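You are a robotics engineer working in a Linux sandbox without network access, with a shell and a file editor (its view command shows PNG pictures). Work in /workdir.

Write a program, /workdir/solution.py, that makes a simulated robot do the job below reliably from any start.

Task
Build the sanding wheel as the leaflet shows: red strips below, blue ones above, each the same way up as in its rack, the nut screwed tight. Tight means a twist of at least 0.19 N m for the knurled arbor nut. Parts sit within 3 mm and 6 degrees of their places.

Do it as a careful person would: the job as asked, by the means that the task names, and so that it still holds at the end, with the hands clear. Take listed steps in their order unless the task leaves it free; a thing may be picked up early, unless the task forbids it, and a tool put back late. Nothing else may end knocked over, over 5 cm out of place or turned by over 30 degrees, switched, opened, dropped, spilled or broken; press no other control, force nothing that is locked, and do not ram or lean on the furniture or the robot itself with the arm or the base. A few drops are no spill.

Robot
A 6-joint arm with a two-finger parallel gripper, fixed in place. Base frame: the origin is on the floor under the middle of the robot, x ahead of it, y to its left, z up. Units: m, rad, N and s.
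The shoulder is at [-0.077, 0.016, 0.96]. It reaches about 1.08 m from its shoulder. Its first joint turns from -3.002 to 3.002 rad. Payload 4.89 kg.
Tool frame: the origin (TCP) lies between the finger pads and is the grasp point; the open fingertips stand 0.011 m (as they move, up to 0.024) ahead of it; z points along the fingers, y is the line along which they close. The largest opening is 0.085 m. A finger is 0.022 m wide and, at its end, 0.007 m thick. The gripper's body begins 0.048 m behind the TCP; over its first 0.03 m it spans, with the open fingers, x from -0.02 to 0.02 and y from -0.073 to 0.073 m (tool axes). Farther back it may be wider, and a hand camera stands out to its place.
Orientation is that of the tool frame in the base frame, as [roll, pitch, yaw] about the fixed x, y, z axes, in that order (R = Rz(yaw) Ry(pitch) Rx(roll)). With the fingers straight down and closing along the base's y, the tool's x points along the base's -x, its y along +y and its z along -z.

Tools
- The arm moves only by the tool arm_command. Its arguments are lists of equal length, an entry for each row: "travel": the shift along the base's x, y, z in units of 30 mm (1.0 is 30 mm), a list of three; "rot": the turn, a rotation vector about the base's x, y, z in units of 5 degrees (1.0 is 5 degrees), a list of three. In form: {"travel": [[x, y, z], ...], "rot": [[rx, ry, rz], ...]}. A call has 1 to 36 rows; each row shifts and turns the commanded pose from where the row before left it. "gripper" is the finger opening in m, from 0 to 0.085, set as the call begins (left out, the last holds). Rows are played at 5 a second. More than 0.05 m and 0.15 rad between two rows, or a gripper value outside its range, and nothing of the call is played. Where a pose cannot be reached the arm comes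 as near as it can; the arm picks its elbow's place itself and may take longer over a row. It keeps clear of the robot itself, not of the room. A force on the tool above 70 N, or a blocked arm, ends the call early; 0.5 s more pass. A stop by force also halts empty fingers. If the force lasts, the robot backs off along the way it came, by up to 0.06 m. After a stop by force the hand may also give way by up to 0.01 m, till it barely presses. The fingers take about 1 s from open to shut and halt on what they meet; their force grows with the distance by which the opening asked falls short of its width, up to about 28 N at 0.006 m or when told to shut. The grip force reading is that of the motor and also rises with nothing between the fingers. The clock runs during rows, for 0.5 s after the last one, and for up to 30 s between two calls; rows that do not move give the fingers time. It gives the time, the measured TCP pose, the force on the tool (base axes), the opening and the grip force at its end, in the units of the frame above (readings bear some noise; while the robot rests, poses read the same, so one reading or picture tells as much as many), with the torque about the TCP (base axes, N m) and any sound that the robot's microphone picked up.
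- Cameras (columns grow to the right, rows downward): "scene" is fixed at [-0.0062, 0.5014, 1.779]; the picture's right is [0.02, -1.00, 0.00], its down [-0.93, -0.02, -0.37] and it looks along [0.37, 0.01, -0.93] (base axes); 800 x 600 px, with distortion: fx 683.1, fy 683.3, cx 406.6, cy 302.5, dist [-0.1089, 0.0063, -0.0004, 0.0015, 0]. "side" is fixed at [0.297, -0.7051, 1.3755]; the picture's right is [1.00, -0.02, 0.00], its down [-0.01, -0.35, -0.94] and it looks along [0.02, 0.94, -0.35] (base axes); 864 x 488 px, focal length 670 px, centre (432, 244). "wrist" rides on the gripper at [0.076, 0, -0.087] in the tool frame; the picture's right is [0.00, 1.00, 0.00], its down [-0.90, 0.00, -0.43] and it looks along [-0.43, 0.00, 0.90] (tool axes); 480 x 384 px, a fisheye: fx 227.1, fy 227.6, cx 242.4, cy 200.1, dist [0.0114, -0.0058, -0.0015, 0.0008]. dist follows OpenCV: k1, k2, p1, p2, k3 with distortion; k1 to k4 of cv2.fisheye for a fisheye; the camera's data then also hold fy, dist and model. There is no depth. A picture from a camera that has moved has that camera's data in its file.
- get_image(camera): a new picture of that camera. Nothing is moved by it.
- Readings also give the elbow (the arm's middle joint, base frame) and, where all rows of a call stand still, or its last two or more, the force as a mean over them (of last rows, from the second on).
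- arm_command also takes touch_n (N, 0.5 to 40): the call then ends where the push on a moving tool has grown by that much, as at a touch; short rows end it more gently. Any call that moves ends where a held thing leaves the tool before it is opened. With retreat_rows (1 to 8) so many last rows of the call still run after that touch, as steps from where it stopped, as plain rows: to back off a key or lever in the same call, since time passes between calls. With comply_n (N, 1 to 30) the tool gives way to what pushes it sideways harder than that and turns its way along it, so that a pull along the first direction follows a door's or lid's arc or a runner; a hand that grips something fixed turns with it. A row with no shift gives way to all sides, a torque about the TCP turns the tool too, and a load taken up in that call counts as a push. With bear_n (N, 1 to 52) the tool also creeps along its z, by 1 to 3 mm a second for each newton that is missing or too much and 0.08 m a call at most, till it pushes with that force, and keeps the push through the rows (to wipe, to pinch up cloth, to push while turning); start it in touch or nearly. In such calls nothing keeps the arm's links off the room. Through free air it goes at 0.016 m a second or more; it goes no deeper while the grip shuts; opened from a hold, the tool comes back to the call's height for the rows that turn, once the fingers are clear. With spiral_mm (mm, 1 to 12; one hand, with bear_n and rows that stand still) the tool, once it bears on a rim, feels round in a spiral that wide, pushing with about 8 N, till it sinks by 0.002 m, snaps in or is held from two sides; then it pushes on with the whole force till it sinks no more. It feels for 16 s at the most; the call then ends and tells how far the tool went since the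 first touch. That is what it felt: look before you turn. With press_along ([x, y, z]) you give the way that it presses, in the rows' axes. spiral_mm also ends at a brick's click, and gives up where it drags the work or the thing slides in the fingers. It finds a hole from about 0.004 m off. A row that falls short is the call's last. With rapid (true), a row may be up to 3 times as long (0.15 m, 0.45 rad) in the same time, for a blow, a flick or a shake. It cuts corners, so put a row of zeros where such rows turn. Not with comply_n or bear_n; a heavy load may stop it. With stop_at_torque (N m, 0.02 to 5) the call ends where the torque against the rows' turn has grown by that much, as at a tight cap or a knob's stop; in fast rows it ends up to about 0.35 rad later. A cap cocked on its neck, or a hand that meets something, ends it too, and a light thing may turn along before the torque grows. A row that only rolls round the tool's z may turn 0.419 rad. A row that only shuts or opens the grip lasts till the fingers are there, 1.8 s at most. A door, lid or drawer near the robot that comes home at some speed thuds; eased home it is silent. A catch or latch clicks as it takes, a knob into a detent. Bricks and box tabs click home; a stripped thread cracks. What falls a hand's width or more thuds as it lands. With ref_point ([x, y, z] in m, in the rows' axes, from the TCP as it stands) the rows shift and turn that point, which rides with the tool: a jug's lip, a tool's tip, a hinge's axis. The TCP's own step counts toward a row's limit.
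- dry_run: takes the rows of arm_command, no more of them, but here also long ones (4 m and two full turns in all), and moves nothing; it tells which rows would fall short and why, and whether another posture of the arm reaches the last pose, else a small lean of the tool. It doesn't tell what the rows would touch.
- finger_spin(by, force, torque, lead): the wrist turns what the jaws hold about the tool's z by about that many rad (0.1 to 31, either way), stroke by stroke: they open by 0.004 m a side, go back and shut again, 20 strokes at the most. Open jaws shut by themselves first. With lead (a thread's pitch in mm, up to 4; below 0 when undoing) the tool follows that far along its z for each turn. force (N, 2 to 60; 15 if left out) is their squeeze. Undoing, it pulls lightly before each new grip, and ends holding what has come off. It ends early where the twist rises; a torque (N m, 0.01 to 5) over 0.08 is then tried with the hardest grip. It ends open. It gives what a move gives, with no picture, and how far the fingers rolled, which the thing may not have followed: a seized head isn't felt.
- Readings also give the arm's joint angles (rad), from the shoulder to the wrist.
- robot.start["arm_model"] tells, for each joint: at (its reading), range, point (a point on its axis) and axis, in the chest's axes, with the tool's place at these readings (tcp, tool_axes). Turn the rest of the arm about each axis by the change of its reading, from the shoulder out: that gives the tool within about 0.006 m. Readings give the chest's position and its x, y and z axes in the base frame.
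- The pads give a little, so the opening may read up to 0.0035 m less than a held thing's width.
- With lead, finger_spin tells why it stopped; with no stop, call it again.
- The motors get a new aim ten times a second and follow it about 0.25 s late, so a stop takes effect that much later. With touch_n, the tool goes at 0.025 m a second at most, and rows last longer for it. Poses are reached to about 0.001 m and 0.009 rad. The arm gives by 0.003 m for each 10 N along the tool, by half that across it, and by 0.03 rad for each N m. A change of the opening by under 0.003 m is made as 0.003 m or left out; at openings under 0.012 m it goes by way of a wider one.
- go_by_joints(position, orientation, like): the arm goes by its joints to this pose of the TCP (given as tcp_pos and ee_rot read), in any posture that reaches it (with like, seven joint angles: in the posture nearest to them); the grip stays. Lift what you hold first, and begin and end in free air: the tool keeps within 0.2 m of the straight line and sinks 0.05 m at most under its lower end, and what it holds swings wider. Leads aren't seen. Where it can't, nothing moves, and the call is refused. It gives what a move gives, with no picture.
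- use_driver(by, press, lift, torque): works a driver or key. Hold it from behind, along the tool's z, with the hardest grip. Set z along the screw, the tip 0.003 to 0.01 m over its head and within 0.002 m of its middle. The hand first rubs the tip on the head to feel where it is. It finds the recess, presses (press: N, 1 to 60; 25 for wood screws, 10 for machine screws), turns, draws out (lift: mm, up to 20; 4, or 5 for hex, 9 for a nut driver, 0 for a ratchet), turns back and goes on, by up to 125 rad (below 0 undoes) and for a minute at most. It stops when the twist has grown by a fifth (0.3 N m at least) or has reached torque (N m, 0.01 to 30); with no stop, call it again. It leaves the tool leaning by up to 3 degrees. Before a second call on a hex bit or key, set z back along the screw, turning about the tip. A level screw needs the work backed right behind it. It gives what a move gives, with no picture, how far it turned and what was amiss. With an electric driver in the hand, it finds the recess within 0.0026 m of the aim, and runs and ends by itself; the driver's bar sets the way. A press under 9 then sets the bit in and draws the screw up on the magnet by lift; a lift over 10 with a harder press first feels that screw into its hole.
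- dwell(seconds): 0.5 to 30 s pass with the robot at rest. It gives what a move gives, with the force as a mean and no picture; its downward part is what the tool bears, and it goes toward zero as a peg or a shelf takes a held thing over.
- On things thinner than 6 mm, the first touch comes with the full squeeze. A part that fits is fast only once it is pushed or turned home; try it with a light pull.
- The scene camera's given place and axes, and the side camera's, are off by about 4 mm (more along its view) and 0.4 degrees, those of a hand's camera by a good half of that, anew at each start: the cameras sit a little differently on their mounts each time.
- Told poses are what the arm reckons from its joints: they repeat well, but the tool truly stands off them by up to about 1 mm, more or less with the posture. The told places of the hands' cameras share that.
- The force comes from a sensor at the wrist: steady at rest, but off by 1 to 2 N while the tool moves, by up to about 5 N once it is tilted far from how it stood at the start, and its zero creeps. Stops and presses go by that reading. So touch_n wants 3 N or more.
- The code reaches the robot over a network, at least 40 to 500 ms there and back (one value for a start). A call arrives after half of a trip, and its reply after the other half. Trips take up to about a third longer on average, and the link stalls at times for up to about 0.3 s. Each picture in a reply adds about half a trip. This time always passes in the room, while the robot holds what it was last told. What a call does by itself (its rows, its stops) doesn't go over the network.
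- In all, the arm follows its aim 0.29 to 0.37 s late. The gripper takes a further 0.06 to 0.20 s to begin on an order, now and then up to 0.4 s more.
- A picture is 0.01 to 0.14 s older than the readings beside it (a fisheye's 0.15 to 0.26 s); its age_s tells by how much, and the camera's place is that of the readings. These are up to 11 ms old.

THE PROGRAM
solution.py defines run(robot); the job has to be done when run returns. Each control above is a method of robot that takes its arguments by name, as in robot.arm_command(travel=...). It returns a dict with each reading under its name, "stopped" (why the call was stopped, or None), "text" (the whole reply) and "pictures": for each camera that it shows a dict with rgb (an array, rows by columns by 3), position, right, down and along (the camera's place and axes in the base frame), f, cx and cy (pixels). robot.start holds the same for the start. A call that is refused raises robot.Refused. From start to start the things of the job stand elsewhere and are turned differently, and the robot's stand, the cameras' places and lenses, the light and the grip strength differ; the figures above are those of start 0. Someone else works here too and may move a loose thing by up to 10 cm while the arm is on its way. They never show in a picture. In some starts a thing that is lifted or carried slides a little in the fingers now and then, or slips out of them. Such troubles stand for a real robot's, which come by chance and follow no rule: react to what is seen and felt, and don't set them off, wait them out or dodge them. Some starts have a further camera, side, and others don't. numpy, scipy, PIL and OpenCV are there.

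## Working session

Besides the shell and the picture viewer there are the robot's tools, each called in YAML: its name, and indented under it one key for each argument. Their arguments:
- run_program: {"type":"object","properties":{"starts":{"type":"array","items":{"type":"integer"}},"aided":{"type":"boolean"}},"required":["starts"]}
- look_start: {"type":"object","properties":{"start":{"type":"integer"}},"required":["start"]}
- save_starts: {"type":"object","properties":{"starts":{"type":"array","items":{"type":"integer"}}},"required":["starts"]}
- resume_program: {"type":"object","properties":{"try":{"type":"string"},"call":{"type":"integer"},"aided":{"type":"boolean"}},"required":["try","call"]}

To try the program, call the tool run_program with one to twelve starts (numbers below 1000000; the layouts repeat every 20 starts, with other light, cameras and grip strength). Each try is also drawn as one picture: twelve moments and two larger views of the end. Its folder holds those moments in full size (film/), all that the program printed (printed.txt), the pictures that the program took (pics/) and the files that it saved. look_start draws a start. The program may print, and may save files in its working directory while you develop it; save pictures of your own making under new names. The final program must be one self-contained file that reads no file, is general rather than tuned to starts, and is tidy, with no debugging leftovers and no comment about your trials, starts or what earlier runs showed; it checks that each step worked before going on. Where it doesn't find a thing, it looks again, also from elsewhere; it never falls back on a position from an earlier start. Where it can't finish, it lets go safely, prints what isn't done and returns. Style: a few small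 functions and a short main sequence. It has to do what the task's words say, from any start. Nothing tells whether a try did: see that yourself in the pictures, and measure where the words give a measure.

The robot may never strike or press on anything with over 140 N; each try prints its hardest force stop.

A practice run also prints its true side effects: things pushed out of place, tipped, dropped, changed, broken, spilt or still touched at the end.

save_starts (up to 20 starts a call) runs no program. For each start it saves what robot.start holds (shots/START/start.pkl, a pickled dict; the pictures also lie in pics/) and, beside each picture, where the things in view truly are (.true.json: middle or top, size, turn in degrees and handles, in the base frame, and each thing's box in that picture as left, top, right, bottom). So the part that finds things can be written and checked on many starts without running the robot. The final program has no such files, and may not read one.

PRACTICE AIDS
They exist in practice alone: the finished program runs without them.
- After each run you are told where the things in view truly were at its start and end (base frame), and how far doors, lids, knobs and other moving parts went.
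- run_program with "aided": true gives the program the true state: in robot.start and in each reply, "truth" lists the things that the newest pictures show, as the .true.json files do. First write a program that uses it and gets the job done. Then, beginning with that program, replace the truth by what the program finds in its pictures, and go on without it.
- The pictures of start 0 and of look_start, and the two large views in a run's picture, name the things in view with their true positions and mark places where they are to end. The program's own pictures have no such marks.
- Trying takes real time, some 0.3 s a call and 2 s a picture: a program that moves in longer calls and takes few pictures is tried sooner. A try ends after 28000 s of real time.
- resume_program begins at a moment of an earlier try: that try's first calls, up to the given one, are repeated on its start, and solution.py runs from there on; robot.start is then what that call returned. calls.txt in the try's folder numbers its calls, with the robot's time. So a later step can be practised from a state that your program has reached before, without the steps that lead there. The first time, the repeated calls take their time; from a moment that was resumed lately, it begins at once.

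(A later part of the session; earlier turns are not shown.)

```bash
cd /workdir && ls && wc -l src/*.py dev.py && cat build.sh && cat src/a_core.py
```

```text
__pycache__
arbors.pkl
build.sh
dev.py
devlib.py
e1.py
exp.py
exp_head.py
fitdev.py
geo.py
lib.py
m1.py
mkexp.py
nt.sh
old016.py
over.pkl
pics
runs
shots
solution.py
src
st.pkl
start0
t1.py
t10.py
t11.py
t12.py
t13.py
t14.py
t15.py
t16.py
t17.py
t18.py
t19.py
t2.py
t20.py
t21.py
t22.py
t23.py
t3.py
t4.py
t5.py
t6.py
t7.py
t8.py
t9.py
truth.py
v
vw.py
  306 src/a_core.py
   95 src/b_arm.py
  135 src/c_find.py
  105 src/d_room.py
   91 src/e_bench.py
  273 src/f_moves.py
   22 dev.py
 1027 total
#!/bin/bash
cd /workdir
if [ "$1" = final ]; then cat src/[a-z]_*.py | grep -v '#dbg' > solution.py; else cat src/[a-z]_*.py dev.py > solution.py; fi
python3 -m py_compile solution.py && wc -l solution.py
"""Builds the sanding wheel: disc, hub, six red strips, disc, hub, six blue strips, disc, nut.

Poses are 4 x 4 matrices in the base frame. A part's frame lies in its top face, z up.
"""
import itertools
from dataclasses import dataclass

import cv2
import numpy as np
from scipy import ndimage
from scipy.spatial.transform import Rotation

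MM, DEG = 1e-3, np.pi / 180

# Sizes of the kit.
TABLE = 0.740
COLLAR, HEX_TOP, STUD_TOP = 0.8103, 0.902, 0.927
RADIUS = {"disc": 28 * MM, "hub": 28 * MM, "nut": 17.5 * MM}
HEIGHT = {"disc": 8 * MM, "hub": 36 * MM, "nut": 18.5 * MM, "red": 34.5 * MM, "blue": 34.5 * MM}
POCKET = (17.55 * MM, 22.3 * MM)
STRIP_LENGTH = {"red": 50 * MM, "blue": 36 * MM}
STRIP_WIDTH, SLOT = 8 * MM, 17.9 * MM
RACK_FLOOR, RACK_PITCH = 0.746, 38 * MM
KIT_REACH = 0.44  # farther than this to either side of the arbor stand the things of other jobs
TILT = {"disc": 35, "hub": 35, "nut": 0, "red": 0, "blue": 0}  # degrees; keeps the palm off the stud
PAD_PLACE = {0: 0, 12: 3.5 * MM, 24: -5 * MM, 35: -7.7 * MM}  # where a ring lies across the pads at each tilt
PITCH, TIGHT = 1.25, 0.32  # mm and N m
LEAFLET_WIDTH, LEAFLET_LENGTH, LEAFLET_SLOPE = 0.42, 0.30, 60 * DEG


class Trouble(Exception):
    """A step did not work."""


@dataclass(eq=False)
class Thing:
    kind: str
    pose: np.ndarray


# ---------------------------------------------------------------- geometry

def pose(position=(0, 0, 0), turn=(0, 0, 0)):
    T = np.eye(4)
    T[:3, :3] = Rotation.from_rotvec(turn).as_matrix()
    T[:3, 3] = position
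    return T


def flat(x, y, z, yaw=0.0):
    return pose((x, y, z), (0, 0, yaw))


def downward(position, heading, tilt=0.0):
    """Tool pose with the camera's side toward heading; tilt leans the hand away from there."""
    return flat(*position, heading) @ pose(turn=(np.pi, 0, 0)) @ pose(turn=(0, tilt, 0))


def raised(T, rise):
    return pose((0, 0, rise)) @ T


def at_height(T, z):
    return raised(T, z - T[2, 3])


def inv(T):
    return np.linalg.inv(T)


def apply(T, points):
    return np.asarray(points) @ T[:3, :3].T + T[:3, 3]


def yaw_of(T):
    return np.arctan2(T[1, 0], T[0, 0])


def turn_between(A, B):
    return Rotation.from_matrix(B[:3, :3] @ A[:3, :3].T).as_rotvec()


def wrap(angle, period=2 * np.pi):
    return (angle + period / 2) % period - period / 2


def unit(angle):
    return np.array([np.cos(angle), np.sin(angle), 0.0])


def apart(A, B):
    return np.hypot(*(A[:2, 3] - B[:2, 3]))


# ---------------------------------------------------------------- pictures

def camera_pose(data):
    u, _, vt = np.linalg.svd(np.column_stack([data["right"], data["down"], data["along"]]))
    T = pose(data["position"])
    T[:3, :3] = u @ vt
    return T


class Picture:
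    def __init__(self, data, correction=np.eye(4)):
        self.data = data
        self.rgb = data["rgb"].astype(np.float32)
        self.camera = camera_pose(data) @ correction
        self.layers = {}

    def project(self, points, camera=None):
        x, y, z = np.moveaxis(apply(inv(self.camera if camera is None else camera), points), -1, 0)
        data, k = self.data, self.data.get("dist", np.zeros(5))
        if data.get("model") == "fisheye":
            r = np.hypot(x, y) + 1e-12
            t = np.arctan2(r, z)
            s = t * np.polyval([k[3], k[2], k[1], k[0], 1], t * t) / r
            a, b, seen = x * s, y * s, t < 60 * DEG
        else:
            x, y = x / np.maximum(z, MM), y / np.maximum(z, MM)
            r2 = x * x + y * y
            s = np.polyval([k[4], k[1], k[0], 1], r2)
            a = x * s + 2 * k[2] * x * y + k[3] * (r2 + 2 * x * x)
            b = y * s + k[2] * (r2 + 2 * y * y) + 2 * k[3] * x * y
            seen = r2 < 1.2
        pixels = np.stack([data["f"] * a + data["cx"], data.get("fy", data["f"]) * b + data["cy"]], -1)
        return np.where(seen[..., None], pixels - 0.5, -1000.0)

    def layer(self, name):
        """The picture as a map of one quality, with channels last."""
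        if name not in self.layers:
            r, g, b = np.moveaxis(self.rgb, -1, 0)
            value = {"rgb": lambda: self.rgb,
                     "linear": lambda: 400 * (self.rgb / 255) ** 2.2,
                     "log": lambda: 60 * np.log(self.rgb.mean(2) + 12),
                     "yellow": lambda: 250 * (g - b) / (g + b + 30),
                     "red": lambda: 250 * (r - g - np.maximum(g - b, 0)) / (r + g + 30),
                     "blue": lambda: 200 * (b - r) / (b + r + 30)}[name]()
            self.layers[name] = np.ascontiguousarray(np.atleast_3d(value), np.float32)
        return self.layers[name]

    def sample(self, name, pixels):
        u, v = np.moveaxis(pixels.astype(np.float32), -1, 0)
        return np.atleast_3d(cv2.remap(self.layer(name), u, v, cv2.INTER_CUBIC, borderValue=(np.nan,) * 3))


# ---------------------------------------------------------------- outlines of the parts
# An outline is a list of (layer, edges); each row of edges is a point and the edge's direction.

def line(a, b, count):
    a, b = np.array(a, float) * MM, np.array(b, float) * MM
    t = 0.1 + 0.8 * (np.arange(count)[:, None] + 0.5) / count
    return np.hstack([a + t * (b - a), np.tile((b - a) / np.linalg.norm(b - a), (count, 1))])


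def arc(radius, z, count, first=0.0, last=2 * np.pi):
    t = first + (np.arange(count) + 0.5) / count * (last - first)
    c, s = np.cos(t), np.sin(t)
    return np.column_stack([radius * MM * c, radius * MM * s, 0 * t + z * MM, -s, c, 0 * t])


def moved(T, edges):
    return np.hstack([apply(T, edges[:, :3]), edges[:, 3:] @ T[:3, :3].T])


def around(edges, count):
    return np.vstack([moved(flat(0, 0, 0, 2 * np.pi * k / count), edges) for k in range(count)])


def unhidden(edges, eye, radius, low, high):
    """The edges that an upright cylinder on the z axis (sizes in mm) does not hide from the eye."""
    rays = eye - edges[:, :3]
    z = np.linspace(low, high, 40)[:, None] * MM
    t = (z - edges[:, 2]) / rays[:, 2]
    inside = np.hypot(edges[:, 0] + t * rays[:, 0], edges[:, 1] + t * rays[:, 1]) < radius * MM
    return edges[~(inside & (t > 0)).any(0)]


def facing(edges, eye):
    """How far the eye stands outside the upright wall under each edge (anticlockwise edges)."""
    return ((eye - edges[:, :3])[:, :2] * edges[:, [4, 3]] * [1, -1]).sum(1)


def arbor_outline(eye):
    """The arbor's frame lies on the table, x along the lugs of its block."""
    collar, top = (COLLAR - TABLE) / MM, (HEX_TOP - TABLE) / MM
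    block, rim = around(line((31.8, -31.8, 42), (31.8, 31.8, 42), 14), 4), arc(22.8, collar, 48)
    lugs = around(np.vstack([line((53.7, -11.8, 7), (53.7, 11.8, 7), 6), line((53.7, 11.8, 7), (32, 11.8, 7), 6),
                             line((32, -11.8, 7), (53.7, -11.8, 7), 6)]), 2)
    low = np.vstack([block[facing(block, eye) < 5 * MM], unhidden(lugs, eye, 35, 8, 42)])
    low = np.vstack([unhidden(low, eye, 24.5, 43, collar), rim[facing(rim, eye) < 8 * MM]])
    low = unhidden(unhidden(low, eye, 11, collar, top), eye, 7.5, top, 187)
    if np.hypot(*eye[:2]) < 30 * MM:
        return [("rgb", low)]
    foot = around(line((8, -4.6, collar), (8, 4.6, collar), 4), 6)
    front = facing(foot, eye)[::4] > 0
    corners = around(line((8, 4.6, collar), (8, 4.6, top), 16), 6)[np.repeat(front != np.roll(front, -1), 16)]
    tip = arc(4, (STUD_TOP - TABLE) / MM, 16)
    return [("rgb", np.vstack([low, foot[facing(foot, eye) > 10 * MM], corners, tip]))]


def disc_outline(eye):
    top, bottom = arc(27.9, 0, 60), arc(27.9, -8, 60)
    return [("rgb", np.vstack([top[facing(top, eye) < 10 * MM], bottom[facing(top, eye) > 50 * MM], arc(9.5, 0, 30)]))]


def nut_outline(eye):
    top = arc(17.4, 0, 48)
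    return [("log", np.vstack([top[facing(top, eye) < 10 * MM], arc(5.15, 0, 20)]))]


def silhouette(kind):
    def outline(eye):
        top, bottom = arc(RADIUS[kind] / MM, 0, 48), arc(RADIUS[kind] / MM, -HEIGHT[kind] / MM, 48)
        return [("log", np.vstack([top[facing(top, eye) < 0], bottom[facing(top, eye) > 0]]))]
    return outline


def pocket_edges():
    a, b = POCKET[0] / MM, POCKET[1] / MM
    return np.vstack([line((a, -5.3, 0), (a, -2.5, 0), 2), line((a, 2.5, 0), (a, 5.3, 0), 2),
                      line((a, 5.3, 0), (b, 5.3, 0), 3), line((b, -5.3, 0), (a, -5.3, 0), 3),
                      line((b, 5.3, 0), (b, 2.6, 0), 2), line((b, -2.6, 0), (b, -5.3, 0), 2),
                      line((b, 2.6, 0), (27.8, 2.6, 0), 3), line((27.8, -2.6, 0), (b, -2.6, 0), 3)])


def hub_outline(eye):
    """The hub's x axis runs through a slot and a flat of its bore."""
    rim = around(arc(27.85, 0, 10, 0.16, np.pi / 3 - 0.16), 6)
    bore = around(line((9.1, -4.5, 0), (9.1, 4.5, 0), 4), 6)
    return [("log", np.vstack([rim[facing(rim, eye) < 5 * MM], around(pocket_edges(), 6), bore]))]


def strip_outline(colour, layer):
    """A strip's frame lies on top of the end of its head, x toward the flap."""
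    face = np.vstack([line((0, -4, -34), (0, 4, -34), 10)] + [line((0, y, -34), (0, y, 0), 10) for y in (-4, 4)])
    spine = np.vstack([line((18, -1.5, 0), (18, 1.5, 0), 8)] + [line((11, y, 0), (18, y, 0), 3) for y in (-4, 4)])
    return lambda eye: [(layer, face), (colour, spine)]


OUTLINE = {"disc": disc_outline, "hub": hub_outline, "nut": nut_outline,
           "red": strip_outline("red", "red"), "blue": strip_outline("blue", "blue")}


# ---------------------------------------------------------------- fitting outlines to pictures

def find_edges(picture, layer, edges, reach):
    """For each edge: the nearest strong step across it in the picture, its normal and a weight."""
    pixels = picture.project(edges[:, :3])
    along = picture.project(edges[:, :3] + edges[:, 3:] * 0.1 * MM) - pixels
    along /= np.linalg.norm(along, axis=1, keepdims=True) + 1e-9
    normal = along[:, ::-1] * [-1, 1]
    s = np.arange(-reach - 1, reach + 1.01, 0.25)
    across = pixels[:, None] + s[:, None] * normal[:, None]
    profile = sum(picture.sample(layer, across + k * along[:, None]) for k in (-0.7, 0, 0.7)) / 3
    step, s = np.nan_to_num(np.linalg.norm(profile[:, 4:] - profile[:, :-4], axis=2)), s[2:-2]
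    before, here, after = step[:, :-4], step[:, 2:-2], step[:, 4:]
    peak = (here >= step[:, 1:-3]) & (here >= step[:, 3:-1]) & (here > before) & (here > after)
    best = np.argmax(peak * here * np.exp(-0.5 * (s[2:-2] / reach) ** 2), axis=1)
    a, b, c, peak = (v[np.arange(len(best)), best] for v in (before, here, after, peak))
    shift = s[best + 2] + 0.25 * np.clip((a - c) / np.minimum(a - 2 * b + c, -1e-6), -2, 2)
    return pixels + shift[:, None] * normal, normal, peak * np.clip((b - 2) / 16, 0, 1)


def fit(pictures, outline, T, spread, reaches=(5, 3, 2, 1.5), camera_spread=(0,) * 6):
    """Moves the pose T till the outline lies on the pictures' edges.

    spread: how far T may be off, along (mm) and about (degrees) its axes; camera_spread likewise
    for the camera. Returns the pose, the share of the outline that was seen, and the camera's shift.
    """
    scale = np.r_[spread, camera_spread] * np.tile([MM] * 3 + [DEG] * 3, 2)
    free, x = np.flatnonzero(scale), np.zeros(12)
    cameras = [picture.camera for picture in pictures]

    def poses(x):
        v = x * scale
        return T @ pose(v[:3], v[3:6]), pose(v[6:9], v[9:])

    def misses(x):
        part, shift = poses(x)
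        return np.concatenate([((p.project(apply(part, e[:, :3]), c @ shift) - found) * normal).sum(1)
                               for p, c, e, found, normal, _ in marks])

    for reach in reaches:
        (part, shift), marks = poses(x), []
        for picture, camera in zip(pictures, cameras):
            picture.camera = camera @ shift
            for layer, edges in outline(apply(inv(part), picture.camera[:3, 3])):
                if len(edges):
                    marks.append((picture, camera, edges) + find_edges(picture, layer, moved(part, edges), reach))
        strength = np.concatenate([mark[-1] for mark in marks])
        slope = np.column_stack([(misses(x + 1e-3 * np.eye(12)[i]) - misses(x)) / 1e-3 for i in free])
        slope[np.abs(slope).max(1) > 1e4] = 0
        miss = misses(x)
        for _ in range(8):
            weight = strength / (1 + (miss / (reach / 4)) ** 2) / 0.6 ** 2
            change = -np.linalg.solve(slope.T * weight @ slope + np.eye(len(free)), slope.T * weight @ miss + x[free])
            x[free] += change
            miss = miss + slope @ change
    part, shift = poses(x)
    return part, float(np.mean((strength > 0.2) & (np.abs(miss) < 0.7))), shift


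def best_of(pictures, outline, guesses, spread, reaches=(4, 2.5, 1.5)):
    fits = [fit(pictures, outline, T, spread, reaches)[:2] for T in guesses]
    return max(fits, key=lambda result: result[1], default=(None, 0.0))
```

```bash
cd /workdir && cat src/b_arm.py src/c_find.py
```

```text
# ---------------------------------------------------------------- the arm

def fingertip(width):
    """How far the fingertips stand ahead of the TCP at this opening."""
    return 0.011 + 0.935 * (np.sqrt(0.0571 ** 2 - (width / 2 - 0.0049) ** 2) - 0.043)


def base_and_roll(T):
    """The angles of the arm's first and last joints at this tool pose."""
    x, y, _ = T[:3, 3] - 0.242 * T[:3, 2] - (0.06, 0, 0)
    base = np.arctan2(y, x) - np.arcsin(min(1, 0.134 / np.hypot(x, y)))
    link = np.cross(unit(base + np.pi / 2), T[:3, 2])
    return base, np.arctan2(np.cross(link, T[:3, 0]) @ T[:3, 2], link @ T[:3, 0])


def sweep(start, end):
    """Poses from start to end, turning the way round that the last joint allows."""
    rough = np.subtract(*np.subtract(base_and_roll(end), base_and_roll(start)))
    spin = rough + wrap(yaw_of(end) - yaw_of(start) - rough)
    lean = turn_between(inv(end) @ flat(0, 0, 0, spin) @ start, np.eye(4))
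    offset = end[:3, 3] - start[:3, 3]
    count = int(max(np.linalg.norm(offset) / 0.04, np.hypot(spin, np.linalg.norm(lean)) / 0.13) + 1)
    poses = [flat(0, 0, 0, s * spin) @ start @ pose(turn=s * lean) for s in np.linspace(0, 1, count + 1)]
    for k, T in enumerate(poses):
        T[:3, 3] = start[:3, 3] + offset * k / count
    return poses


def rows_along(poses):
    return np.array([np.r_[B[:3, 3] - A[:3, 3], turn_between(A, B)] for A, B in zip(poses, poses[1:])])


def as_arguments(rows):
    return {"travel": (rows[:, :3] / 0.03).tolist(), "rot": (rows[:, 3:] / (5 * DEG)).tolist()}


class Arm:
    STEP = np.repeat([MM, DEG / 2], 3)  # the arm takes its aim in these steps

    def __init__(self, robot):
        self.robot, self.reply = robot, robot.start
        tool = pose(self.reply["tcp_pos"])
        tool[:3, :3] = Rotation.from_matrix(np.transpose(self.reply["arm_model"]["tool_axes"])).as_matrix()
        self.mount = inv(tool) @ camera_pose(self.reply["pictures"]["wrist"])
        self.correction = np.eye(4)
        self.held = None  # a thing with its pose in the tool frame

    @property
    def tool(self):
        T = pose(self.reply["tcp_pos"])
        T[:3, :3] = Rotation.from_euler("xyz", self.reply["ee_rot"]).as_matrix()
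        return T

    @property
    def width(self):
        return self.reply["width"]

    def look(self, camera="wrist"):
        reply = self.robot.get_image(camera=camera)
        data = reply["pictures"][camera]
        picture = Picture(data, self.correction if camera == "wrist" else np.eye(4))
        picture.tool = camera_pose(data) @ inv(self.mount)
        keep(self, picture, reply)  #dbg
        return picture

    def play(self, rows, rest=2, **options):
        """Plays rows of (shift, turn); tells whether they ran to their end."""
        rows = np.vstack([np.reshape(rows, (-1, 6)), np.zeros((rest, 6))])
        for first in range(0, len(rows), 36):
            self.reply = self.robot.arm_command(**as_arguments(rows[first:first + 36]), **options)
            trace(self)  #dbg
            if self.reply["stopped"] or "out of reach" in self.reply["text"]:
                return False
        return True

    def reaches(self, poses):
        rows = rows_along([poses[round(k)] for k in np.linspace(0, len(poses) - 1, min(len(poses), 37))])
        return "every row is in reach" in self.robot.dry_run(**as_arguments(rows))["text"]

    def move(self, change, step=0.03, **options):
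        """Shifts and turns by whole steps, along a straight line."""
        change = np.round(change / self.STEP) * self.STEP
        count = int(max(np.linalg.norm(change[:3]) / step, np.linalg.norm(change[3:]) / 0.13) + 0.999) or 1
        return self.play([change / count] * count, **options)

    def go(self, target, **options):
        return self.move(rows_along([self.tool, target])[0], **options)

    def rise(self, height, **options):
        return self.move(np.r_[0, 0, height, 0, 0, 0], **options)

    def grip(self, width):
        self.play([], rest=3, gripper=width)


# ---------------------------------------------------------------- finding things on the table

class TopView:
    """A picture laid onto level planes, on a grid round the origin of a frame."""

    def __init__(self, picture, frame, half_x=0.45, half_y=0.3, step=2 * MM):
        self.picture, self.frame, self.step = picture, frame, step
        x, y = np.meshgrid(np.arange(-half_x, half_x, step), np.arange(-half_y, half_y, step))
        self.points = apply(frame, np.stack([x, y, 0 * x], -1))

    def at(self, layer, z):
        self.points[..., 2] = z
        return self.picture.sample(layer, self.picture.project(self.points))[..., 0]

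    def correlate(self, view, samples, yaw=0.0):
        """Sums the view under samples (x, y, weight), laid at each cell in turn."""
        cells = np.round(apply(flat(0, 0, 0, yaw), samples * [1, 1, 0])[:, :2] / self.step).astype(int)
        size = np.abs(cells).max()
        kernel = np.zeros((2 * size + 1,) * 2, np.float32)
        np.add.at(kernel, (cells[:, 1] + size, cells[:, 0] + size), samples[:, 2])
        return cv2.filter2D(view, -1, kernel, borderType=cv2.BORDER_REPLICATE)

    def peaks(self, scores, z, yaws, least, count):
        """The best (score, pose) in a stack of score maps, one map for each yaw."""
        score = scores.max(0)
        tops = np.argwhere((score == ndimage.maximum_filter(score, int(0.04 / self.step) | 1)) & (score > least))
        tops = sorted(map(tuple, tops), key=lambda cell: -score[cell])[:count]
        return [(score[i, j], flat(*self.points[i, j, :2], z, yaw_of(self.frame) + yaws[np.argmax(scores[:, i, j])]))
                for i, j in tops]

    def match(self, layer, parts, yaws, least, count=1, limits=(None, None)):
        """Looks for a pattern of (height, samples) parts; its poses are given at the first height."""
        views = [self.at(layer, z) for z, _ in parts]
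        views = [np.clip(np.where(np.isnan(view), 0, view - np.nanmedian(view)), *limits) for view in views]
        scores = np.array([sum(self.correlate(view, samples, yaw) for view, (_, samples) in zip(views, parts))
                           for yaw in yaws])
        return [T for _, T in self.peaks(scores, parts[0][0], yaws, least, count)]

    def circles(self, z, radius, count):
        """(score, pose) of the places round which the edges at this height best follow a circle."""
        gy, gx = np.nan_to_num(np.gradient(cv2.GaussianBlur(self.at("log", z), (0, 0), 0.6)))
        norm, t = gx * gx + gy * gy + 1.5 ** 2, np.linspace(0, 2 * np.pi, 96, endpoint=False)
        score = sum(self.correlate(field / norm, np.column_stack([radius * np.cos(t), radius * np.sin(t), wave / len(t)]))
                    for field, wave in ((gx * gx - gy * gy, np.cos(2 * t)), (2 * gx * gy, np.sin(2 * t))))
        return self.peaks(score[None], z, [0], 0.5, count)


def patch(x0, x1, y0, y1, weight):
    """Samples over a rectangle (mm) whose weights add up to weight."""
    x, y = np.meshgrid(np.linspace(x0, x1, int(x1 - x0) // 2 + 1), np.linspace(y0, y1, int(y1 - y0) // 2 + 1))
    return np.column_stack([x.ravel() * MM, y.ravel() * MM, np.full(x.size, weight / x.size)])


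def find_arbor(picture, frame):
    """The arbor's pose with y away from the robot, or None."""
    top = patch(-30, 30, -30, 30, 1)
    top = top[np.hypot(top[:, 0], top[:, 1]) > 27 * MM]
    top[:, 2] = 0.7 / len(top)
    lugs = [patch(40, 52, -10, 10, 0.15), patch(-52, -40, -10, 10, 0.15)]
    gaps = [patch(x, x + 10, y, y + 12, -0.125) for x in (-52, 42) for y in (-30, 18)]
    pattern = [(TABLE + 0.042, top), (TABLE + 0.007, np.vstack(lugs + gaps)), (COLLAR, patch(-14, 14, -14, 14, -0.5))]
    guesses = TopView(picture, frame).match("yellow", pattern, np.arange(-90, 90, 10) * DEG, least=5, count=3)
    guesses = [flat(*T[:2, 3], TABLE, yaw_of(T)) for T in guesses]
    arbor, seen = best_of([picture], arbor_outline, guesses, (4, 4, 0, 0, 0, 6))
    return arbor if seen > 0.6 else None


def find_rack(picture, arbor, colour):
    """The poses of the six strips that stand in a row, or an empty list."""
    offsets, top = (np.arange(6) - 2.5) * RACK_PITCH, RACK_FLOOR + HEIGHT[colour]
    comb = np.vstack([patch(1, 17, y - 3, y + 3, 1 / 6) for y in offsets / MM]
                     + [patch(1, 17, y + 15, y + 23, -1 / 5) for y in offsets[:5] / MM])
    racks = TopView(picture, arbor).match(colour, [(top, comb)], np.arange(44, 137, 2) * DEG, least=12, limits=(0, 60))
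    return [rack @ flat(0, y, 0) for rack in racks for y in offsets]


def leaflet_outline(eye):
    """The leaflet's frame lies in the middle of its foot, y toward its back."""
    x, (y, z) = LEAFLET_WIDTH / 2 / MM, unit(LEAFLET_SLOPE)[:2] * LEAFLET_LENGTH / MM
    return [("log", np.vstack([line((-x, 0, 2), (x, 0, 2), 40), line((-x, 0, 2), (-x, y, z), 30),
                               line((x, 0, 2), (x, y, z), 30)]))]


def find_leaflet(picture, arbor):
    x = LEAFLET_WIDTH / 2 / MM
    pattern = [(TABLE, np.vstack([patch(-x, x, 2, 10, 1), patch(-x, x, -10, -2, -1)]))]
    for rise in (10, 40, 70, 100):
        y = rise / np.tan(LEAFLET_SLOPE)
        sides = [patch(s * (x + d) - 4, s * (x + d) + 4, y - 4, y + 4, -np.sign(d) / 8) for s in (-1, 1) for d in (-6, 6)]
        pattern.append((TABLE + rise * MM, np.vstack(sides)))
    guesses = TopView(picture, arbor, step=3 * MM).match("log", pattern, np.arange(-24, 25, 2) * DEG, least=10,
                                                         limits=(-10, 40))
    leaflet, seen = best_of([picture], leaflet_outline, guesses, (8, 8, 0, 0, 0, 2), (4, 3, 2))
    return leaflet if seen > 0.4 else None


def find_tray(picture, arbor):
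    """The least and greatest x and y, in the arbor's frame, of each wide red thing."""
    view = TopView(picture, arbor, half_x=0.6, step=4 * MM)
    blobs, count = ndimage.label(ndimage.binary_opening(view.at("red", TABLE + 0.02) > 40, iterations=8))
    areas = [apply(inv(arbor), view.points[blobs == k + 1]) for k in range(count)]
    return [np.column_stack([area.min(0) - 0.012, area.max(0) + 0.012])[:2].ravel() for area in areas]


def on_circles(picture, layer, T, radii):
    points = np.stack([apply(T, arc(radius / MM, 0, 36)[:, :3]) for radius in radii])
    return np.nan_to_num(picture.sample(layer, picture.project(points)))


def find_rings(picture, frame, half_x, half_y):
    """Discs, hubs and nuts that lie on the table, as (score, thing)."""
    view, found = TopView(picture, frame, half_x, half_y), []
    for kind, radius in RADIUS.items():
        for roundness, T in view.circles(TABLE + HEIGHT[kind], radius, 8):
            shade = (np.median(on_circles(picture, "log", T, [0.5 * radius, 0.85 * radius]))
                     - np.median(on_circles(picture, "log", T, [radius + 0.012])))
            if (shade > -12) == (kind == "disc"):
                T, seen, _ = fit([picture], silhouette(kind), T, (4, 4, 0, 0, 0, 0), (5, 3, 1.5))
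                found.append((roundness + seen, Thing(kind, T)))
    return [(score, thing) for score, thing in found if score > 1]


def refit(picture, thing):
    """The exact pose of a thing that stands about where it is thought to, or None."""
    if thing.kind in RADIUS:
        shifts = [flat(0, 0, 0, yaw * DEG) for yaw in range(0, 60 if thing.kind == "hub" else 1, 15)]
    else:
        shifts = [flat(x * MM, y * MM, 0) for x in (-4, 0, 4) for y in (-5, 0, 5)]
    turn = 0 if thing.kind in ("disc", "nut") else 8
    T, seen = best_of([picture], OUTLINE[thing.kind], [thing.pose @ shift for shift in shifts],
                      (5, 5, 0, 0, 0, turn), (7, 4, 2.5, 1.5))
    note("refit", thing.kind, seen, inv(thing.pose) @ T)  #dbg
    return T if seen > 0.5 else None
```

```bash
cd /workdir && cat src/d_room.py src/e_bench.py
```

```text
# ---------------------------------------------------------------- room for the hand
# A solid is a list of planes that close it in from the sides and from above.

def block(T, x0, x1, y0, y1, top):
    return np.array([[-1, 0, 0, x0], [1, 0, 0, -x1], [0, -1, 0, y0], [0, 1, 0, -y1], [0, 0, 1, T[2, 3] - top]]) @ inv(T)


def post(T, radius, top):
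    sides = [np.r_[unit(a), -unit(a) @ T[:3, 3] - radius] for a in np.arange(16) * np.pi / 8]
    return np.vstack(sides + [[0, 0, 1, -top]])


def hand_points(width):
    """Points on the hand, in the tool frame; each row of the table is a level z, an x range and a y range."""
    tip, half = fingertip(width) / MM, width / 2 / MM
    widest = 61 + 0.3 * half
    shapes = [[(tip, -11, 11, half, half + 7), (tip - 5, -11, 11, half, half + 7),
               (tip - 7, -11, 11, half, half + 14), (tip - 26, -11, 11, half, half + 16),
               (tip - 38, -14, 14, half, half + 31), (-66, -16, 16, 0, widest), (-92, -16, 16, 0, widest)],
              [(tip - 38, -20, 20, half, half + 12), (-48, -20, 20, 0, 28), (-84, -20, 20, 0, 42)],
              [(-81, -62, 99, 0, 17), (-120, -62, 99, 0, 17)]]
    points = [tuple(point) for z in range(-84, -180, -12) for point in arc(38.5, z, 24)[:, :3] / MM]
    for shape in map(np.array, shapes):
        for z in np.union1d(shape[:, 0], np.arange(shape[-1, 0], shape[0, 0], 8)):
            x0, x1, y0, y1 = (np.interp(-z, -shape[:, 0], column) for column in shape.T[1:])
            points += [(x, side * y, z) for x in np.linspace(x0, x1, int(x1 - x0) // 16 + 2)
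                       for y in (y0, y1) for side in (-1, 1)]
    return np.unique(points, axis=0) * MM


def gap(points, solids):
    return np.min([(points @ solid[:, :3].T + solid[:, 3]).max(1) for solid in solids], axis=0)


def clearance(T, hand, solids):
    """The least gap between the solids and the hand or the wrist at the tool pose T."""
    wrist, axis = T[:3, 3] - 0.242 * T[:3, 2], unit(base_and_roll(T)[0] + np.pi / 2)
    link = np.cross(axis, T[:3, 2])
    link /= np.linalg.norm(link)
    joints = wrist + np.array([-0.02 * link, 0.05 * T[:3, 2], 0.1 * link, 0.1 * link - 0.127 * axis])
    return min(gap(apply(T, hand), solids).min(), gap(joints, solids).min() - 0.06)


def solid_of(thing):
    T = thing.pose
    if thing.kind in RADIUS:
        return post(T, RADIUS[thing.kind], T[2, 3])
    return block(T, 0, STRIP_LENGTH[thing.kind], -STRIP_WIDTH / 2, STRIP_WIDTH / 2, T[2, 3])


def points_of(thing):
    """Points round the top and the bottom of a thing."""
    if thing.kind in RADIUS:
        top = arc(RADIUS[thing.kind] / MM, 0, 12)[:, :3]
    else:
        top = np.array([(x, y, 0) for x in np.linspace(0, STRIP_LENGTH[thing.kind], 4) for y in (-4 * MM, 4 * MM)])
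    return apply(thing.pose, np.vstack([top, top - (0, 0, HEIGHT[thing.kind])]))


def span(kind):
    """The width of a thing between the fingers."""
    return 2 * RADIUS[kind] if kind in RADIUS else STRIP_WIDTH


def opening(kind):
    return span(kind) + 0.013


def grasp_pose(thing, heading, tilt):
    """A strip is taken upright with the camera over its head; a ring from any side, with the hand tilted."""
    if thing.kind not in RADIUS:
        return thing.pose @ downward((0.0235, 0, 0.007), np.pi)
    depth = {"disc": 0.0068, "hub": 0.016, "nut": 0.0155}[thing.kind]
    tips = thing.pose[:3, 3] - (0, 0, depth - (PAD_PLACE[tilt] + 0.011) * np.sin(tilt * DEG))
    return downward(tips, heading, tilt * DEG) @ pose((-PAD_PLACE[tilt], 0, -fingertip(span(thing.kind))))


def rating(T, hand, solids):
    """How good a tool pose is; above zero, the hand is clear and the last joint within its range."""
    roll = abs(base_and_roll(T)[1])
    return min(clearance(T, hand, solids) - 0.002, 0.012) * (1 - 0.1 * roll) if roll < 171 * DEG else -1


def grasps(thing, solids, tilts):
    """The clear (heading, tilt) for taking a thing, the best first."""
    hand = hand_points(opening(thing.kind))
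    solids = [solid for solid in solids if gap(thing.pose[None, :3, 3], [solid])[0] < 0.35]
    ways = list(itertools.product(np.arange(0, 360, 4) * DEG, tilts)) if thing.kind in RADIUS else [(0, 0)]
    ratings = [rating(grasp_pose(thing, *way), hand, solids) for way in ways]
    return [ways[k] for k in np.argsort(ratings)[::-1] if ratings[k] > 0]


def route(start, end, hand, solids, detour):
    """Up, across as low as is clear, and down; by way of the detour's place where it has to turn in a tight spot."""
    for turn_at in ([], [end], [start]):
        stops = [start] + [pose(detour - T[:3, 3]) @ T for T in turn_at] + [end]
        for z in np.arange(max(start[2, 3], end[2, 3]), 1.16, 0.012):
            level = [at_height(T, z) for T in stops]
            across = [T for A, B in zip(level, level[1:]) for T in sweep(A, B)]
            least = min(0.012, *(clearance(at_height(T, 1.3), hand, solids) - 0.002 for T in (start, end)))
            if all(clearance(T, hand, solids) > least for T in across):
                return sweep(start, level[0]) + across + sweep(level[-1], end)
    return None


# ---------------------------------------------------------------- the work place

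def wheel_places(arbor, racks):
    """Where the parts go, in the leaflet's order; the slots farthest from a rack are filled first."""
    places, z = [], COLLAR - TABLE
    for kind in ("disc", "hub", "red", "disc", "hub", "blue", "disc", "nut"):
        if kind in RADIUS:
            z += HEIGHT[kind]
            places.append(Thing(kind, arbor @ flat(0, 0, z)))
        else:
            slots = [arbor @ flat(0, 0, z - HEIGHT["hub"] + HEIGHT[kind], k * np.pi / 3) @ flat(SLOT, 0, 0) for k in range(6)]
            places += [Thing(kind, T) for T in sorted(slots, key=lambda T: -apart(T, racks[kind][2]))]
    return places


class Bench:
    """What is known of the work place: what stands fast, what lies loose and what is on the wheel."""

    def __init__(self, arbor):
        self.arbor, self.loose, self.places, self.built, self.pictures = arbor, [], [], 0, []
        self.fixed = [block(arbor, -0.032, 0.032, -0.032, 0.032, TABLE + 0.042),
                      block(arbor, -0.054, 0.054, -0.012, 0.012, TABLE + 0.012),
                      post(arbor, 0.023, COLLAR), post(arbor, 0.0093, HEX_TOP + 0.004), post(arbor, 0.006, STUD_TOP)]

    def solids(self, without=None, built=None):
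        things = self.places[:self.built if built is None else built] + self.loose
        return self.fixed + [solid_of(thing) for thing in things if thing is not without]

    def read_layout(self, picture):
        """Takes the racks, the leaflet and the tray from a picture; tells whether they were found."""
        racks = {colour: find_rack(picture, self.arbor, colour) for colour in STRIP_LENGTH}
        leaflet = find_leaflet(picture, self.arbor)
        if leaflet is None or not all(racks.values()):
            return False
        self.places = wheel_places(self.arbor, racks)
        for colour, strips in racks.items():
            self.loose += [Thing(colour, T) for T in strips]
            middle = strips[2] @ flat(STRIP_LENGTH[colour] / 2, RACK_PITCH / 2, 0)
            self.fixed.append(block(middle, -0.036, 0.036, -0.116, 0.116, TABLE + 0.015))
        half, top = LEAFLET_WIDTH / 2 + 0.003, TABLE + LEAFLET_LENGTH * np.sin(LEAFLET_SLOPE)
        face = np.array([0, -np.sin(LEAFLET_SLOPE), np.cos(LEAFLET_SLOPE), -0.003]) @ inv(leaflet)
        back = (inv(self.arbor) @ leaflet)[1, 3] + 0.2
        self.fixed += [np.vstack([block(leaflet, -half, half, -0.003, 1, top), face]), block(self.arbor, -2, 2, back, 1, 2)]
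        self.fixed += [block(self.arbor, *area, TABLE + 0.03) for area in find_tray(picture, self.arbor)]
        self.fixed += [block(self.arbor, x, x + 1, -0.2, 1, top) for x in (-1 - KIT_REACH, KIT_REACH)]
        return True

    def in_sight(self, picture, thing):
        foot = at_height(thing.pose, TABLE + 0.005)[:3, 3]
        return gap(np.linspace(foot, picture.camera[:3, 3], 100), self.fixed + [solid_of(t) for t in self.places[:self.built]]).min() > 0

    def read_rings(self, pictures):
        """Lists the discs, hubs and the nut anew, each from the picture that shows it best."""
        self.pictures, found, rings = pictures, [], []
        for picture in pictures:
            x = np.clip(apply(inv(self.arbor), picture.camera[:3, 3])[0], -0.2, 0.2)
            found += [(score, thing) for score, thing in find_rings(picture, self.arbor @ flat(x, 0, 0), 0.2, 0.3)
                      if self.in_sight(picture, thing)]
        for score, thing in sorted(found, key=lambda entry: -entry[0]):
            free = all(apart(thing.pose, ring.pose) > RADIUS[thing.kind] + RADIUS[ring.kind] - 0.008 for ring in rings)
            if free and sum(ring.kind == thing.kind for ring in rings) < self.needed(thing.kind):
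                rings.append(thing)
                note("ring", thing.kind, score, inv(self.arbor) @ thing.pose)  #dbg
        self.loose = rings + [thing for thing in self.loose if thing.kind not in RADIUS]

    def needed(self, kind):
        return sum(place.kind == kind for place in self.places[self.built:])

    def is_bare(self, T):
        """Whether the table round T looked bare, and of one colour with the rest, in the nearest picture."""
        picture = min(self.pictures, key=lambda picture: apart(picture.camera, T))
        usual = np.median(on_circles(picture, "rgb", self.arbor @ flat(0, -0.1, 0), [0.04, 0.06, 0.08]), axis=(0, 1))
        ratios = on_circles(picture, "rgb", at_height(T, TABLE), np.arange(0.005, 0.052, 0.005)) / usual
        ratios = ndimage.uniform_filter(ratios, (2, 3, 1))
        return np.abs(ratios - 1).max() < 0.3 and np.ptp(ratios, axis=2).max() < 0.12

    def spare_places(self, thing):
        """Free places on the table for a thing, from which it can be taken once the wheel is built."""
        solids, found = self.solids(thing, len(self.places)), []
        for x, y in itertools.product(np.arange(-0.3, 0.31, 0.02), np.arange(-0.17, 0.07, 0.02)):
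            T = self.arbor @ flat(x, y, 0, np.pi / 2)
            room = gap(T[None, :3, 3], solids)[0]
            if room > 0.04 and np.hypot(x, y) > 0.14 and np.hypot(*T[:2, 3]) > 0.43:
                found.append((min(room, 0.065) - 0.05 * apart(T, thing.pose), T))
        for _, T in sorted(found, key=lambda entry: -entry[0]):
            if self.is_bare(T):
                place = Thing(thing.kind, T @ flat(-STRIP_LENGTH.get(thing.kind, 0) / 2, 0, HEIGHT[thing.kind]))
                if grasps(place, solids, [TILT[thing.kind]]):
                    yield place
```

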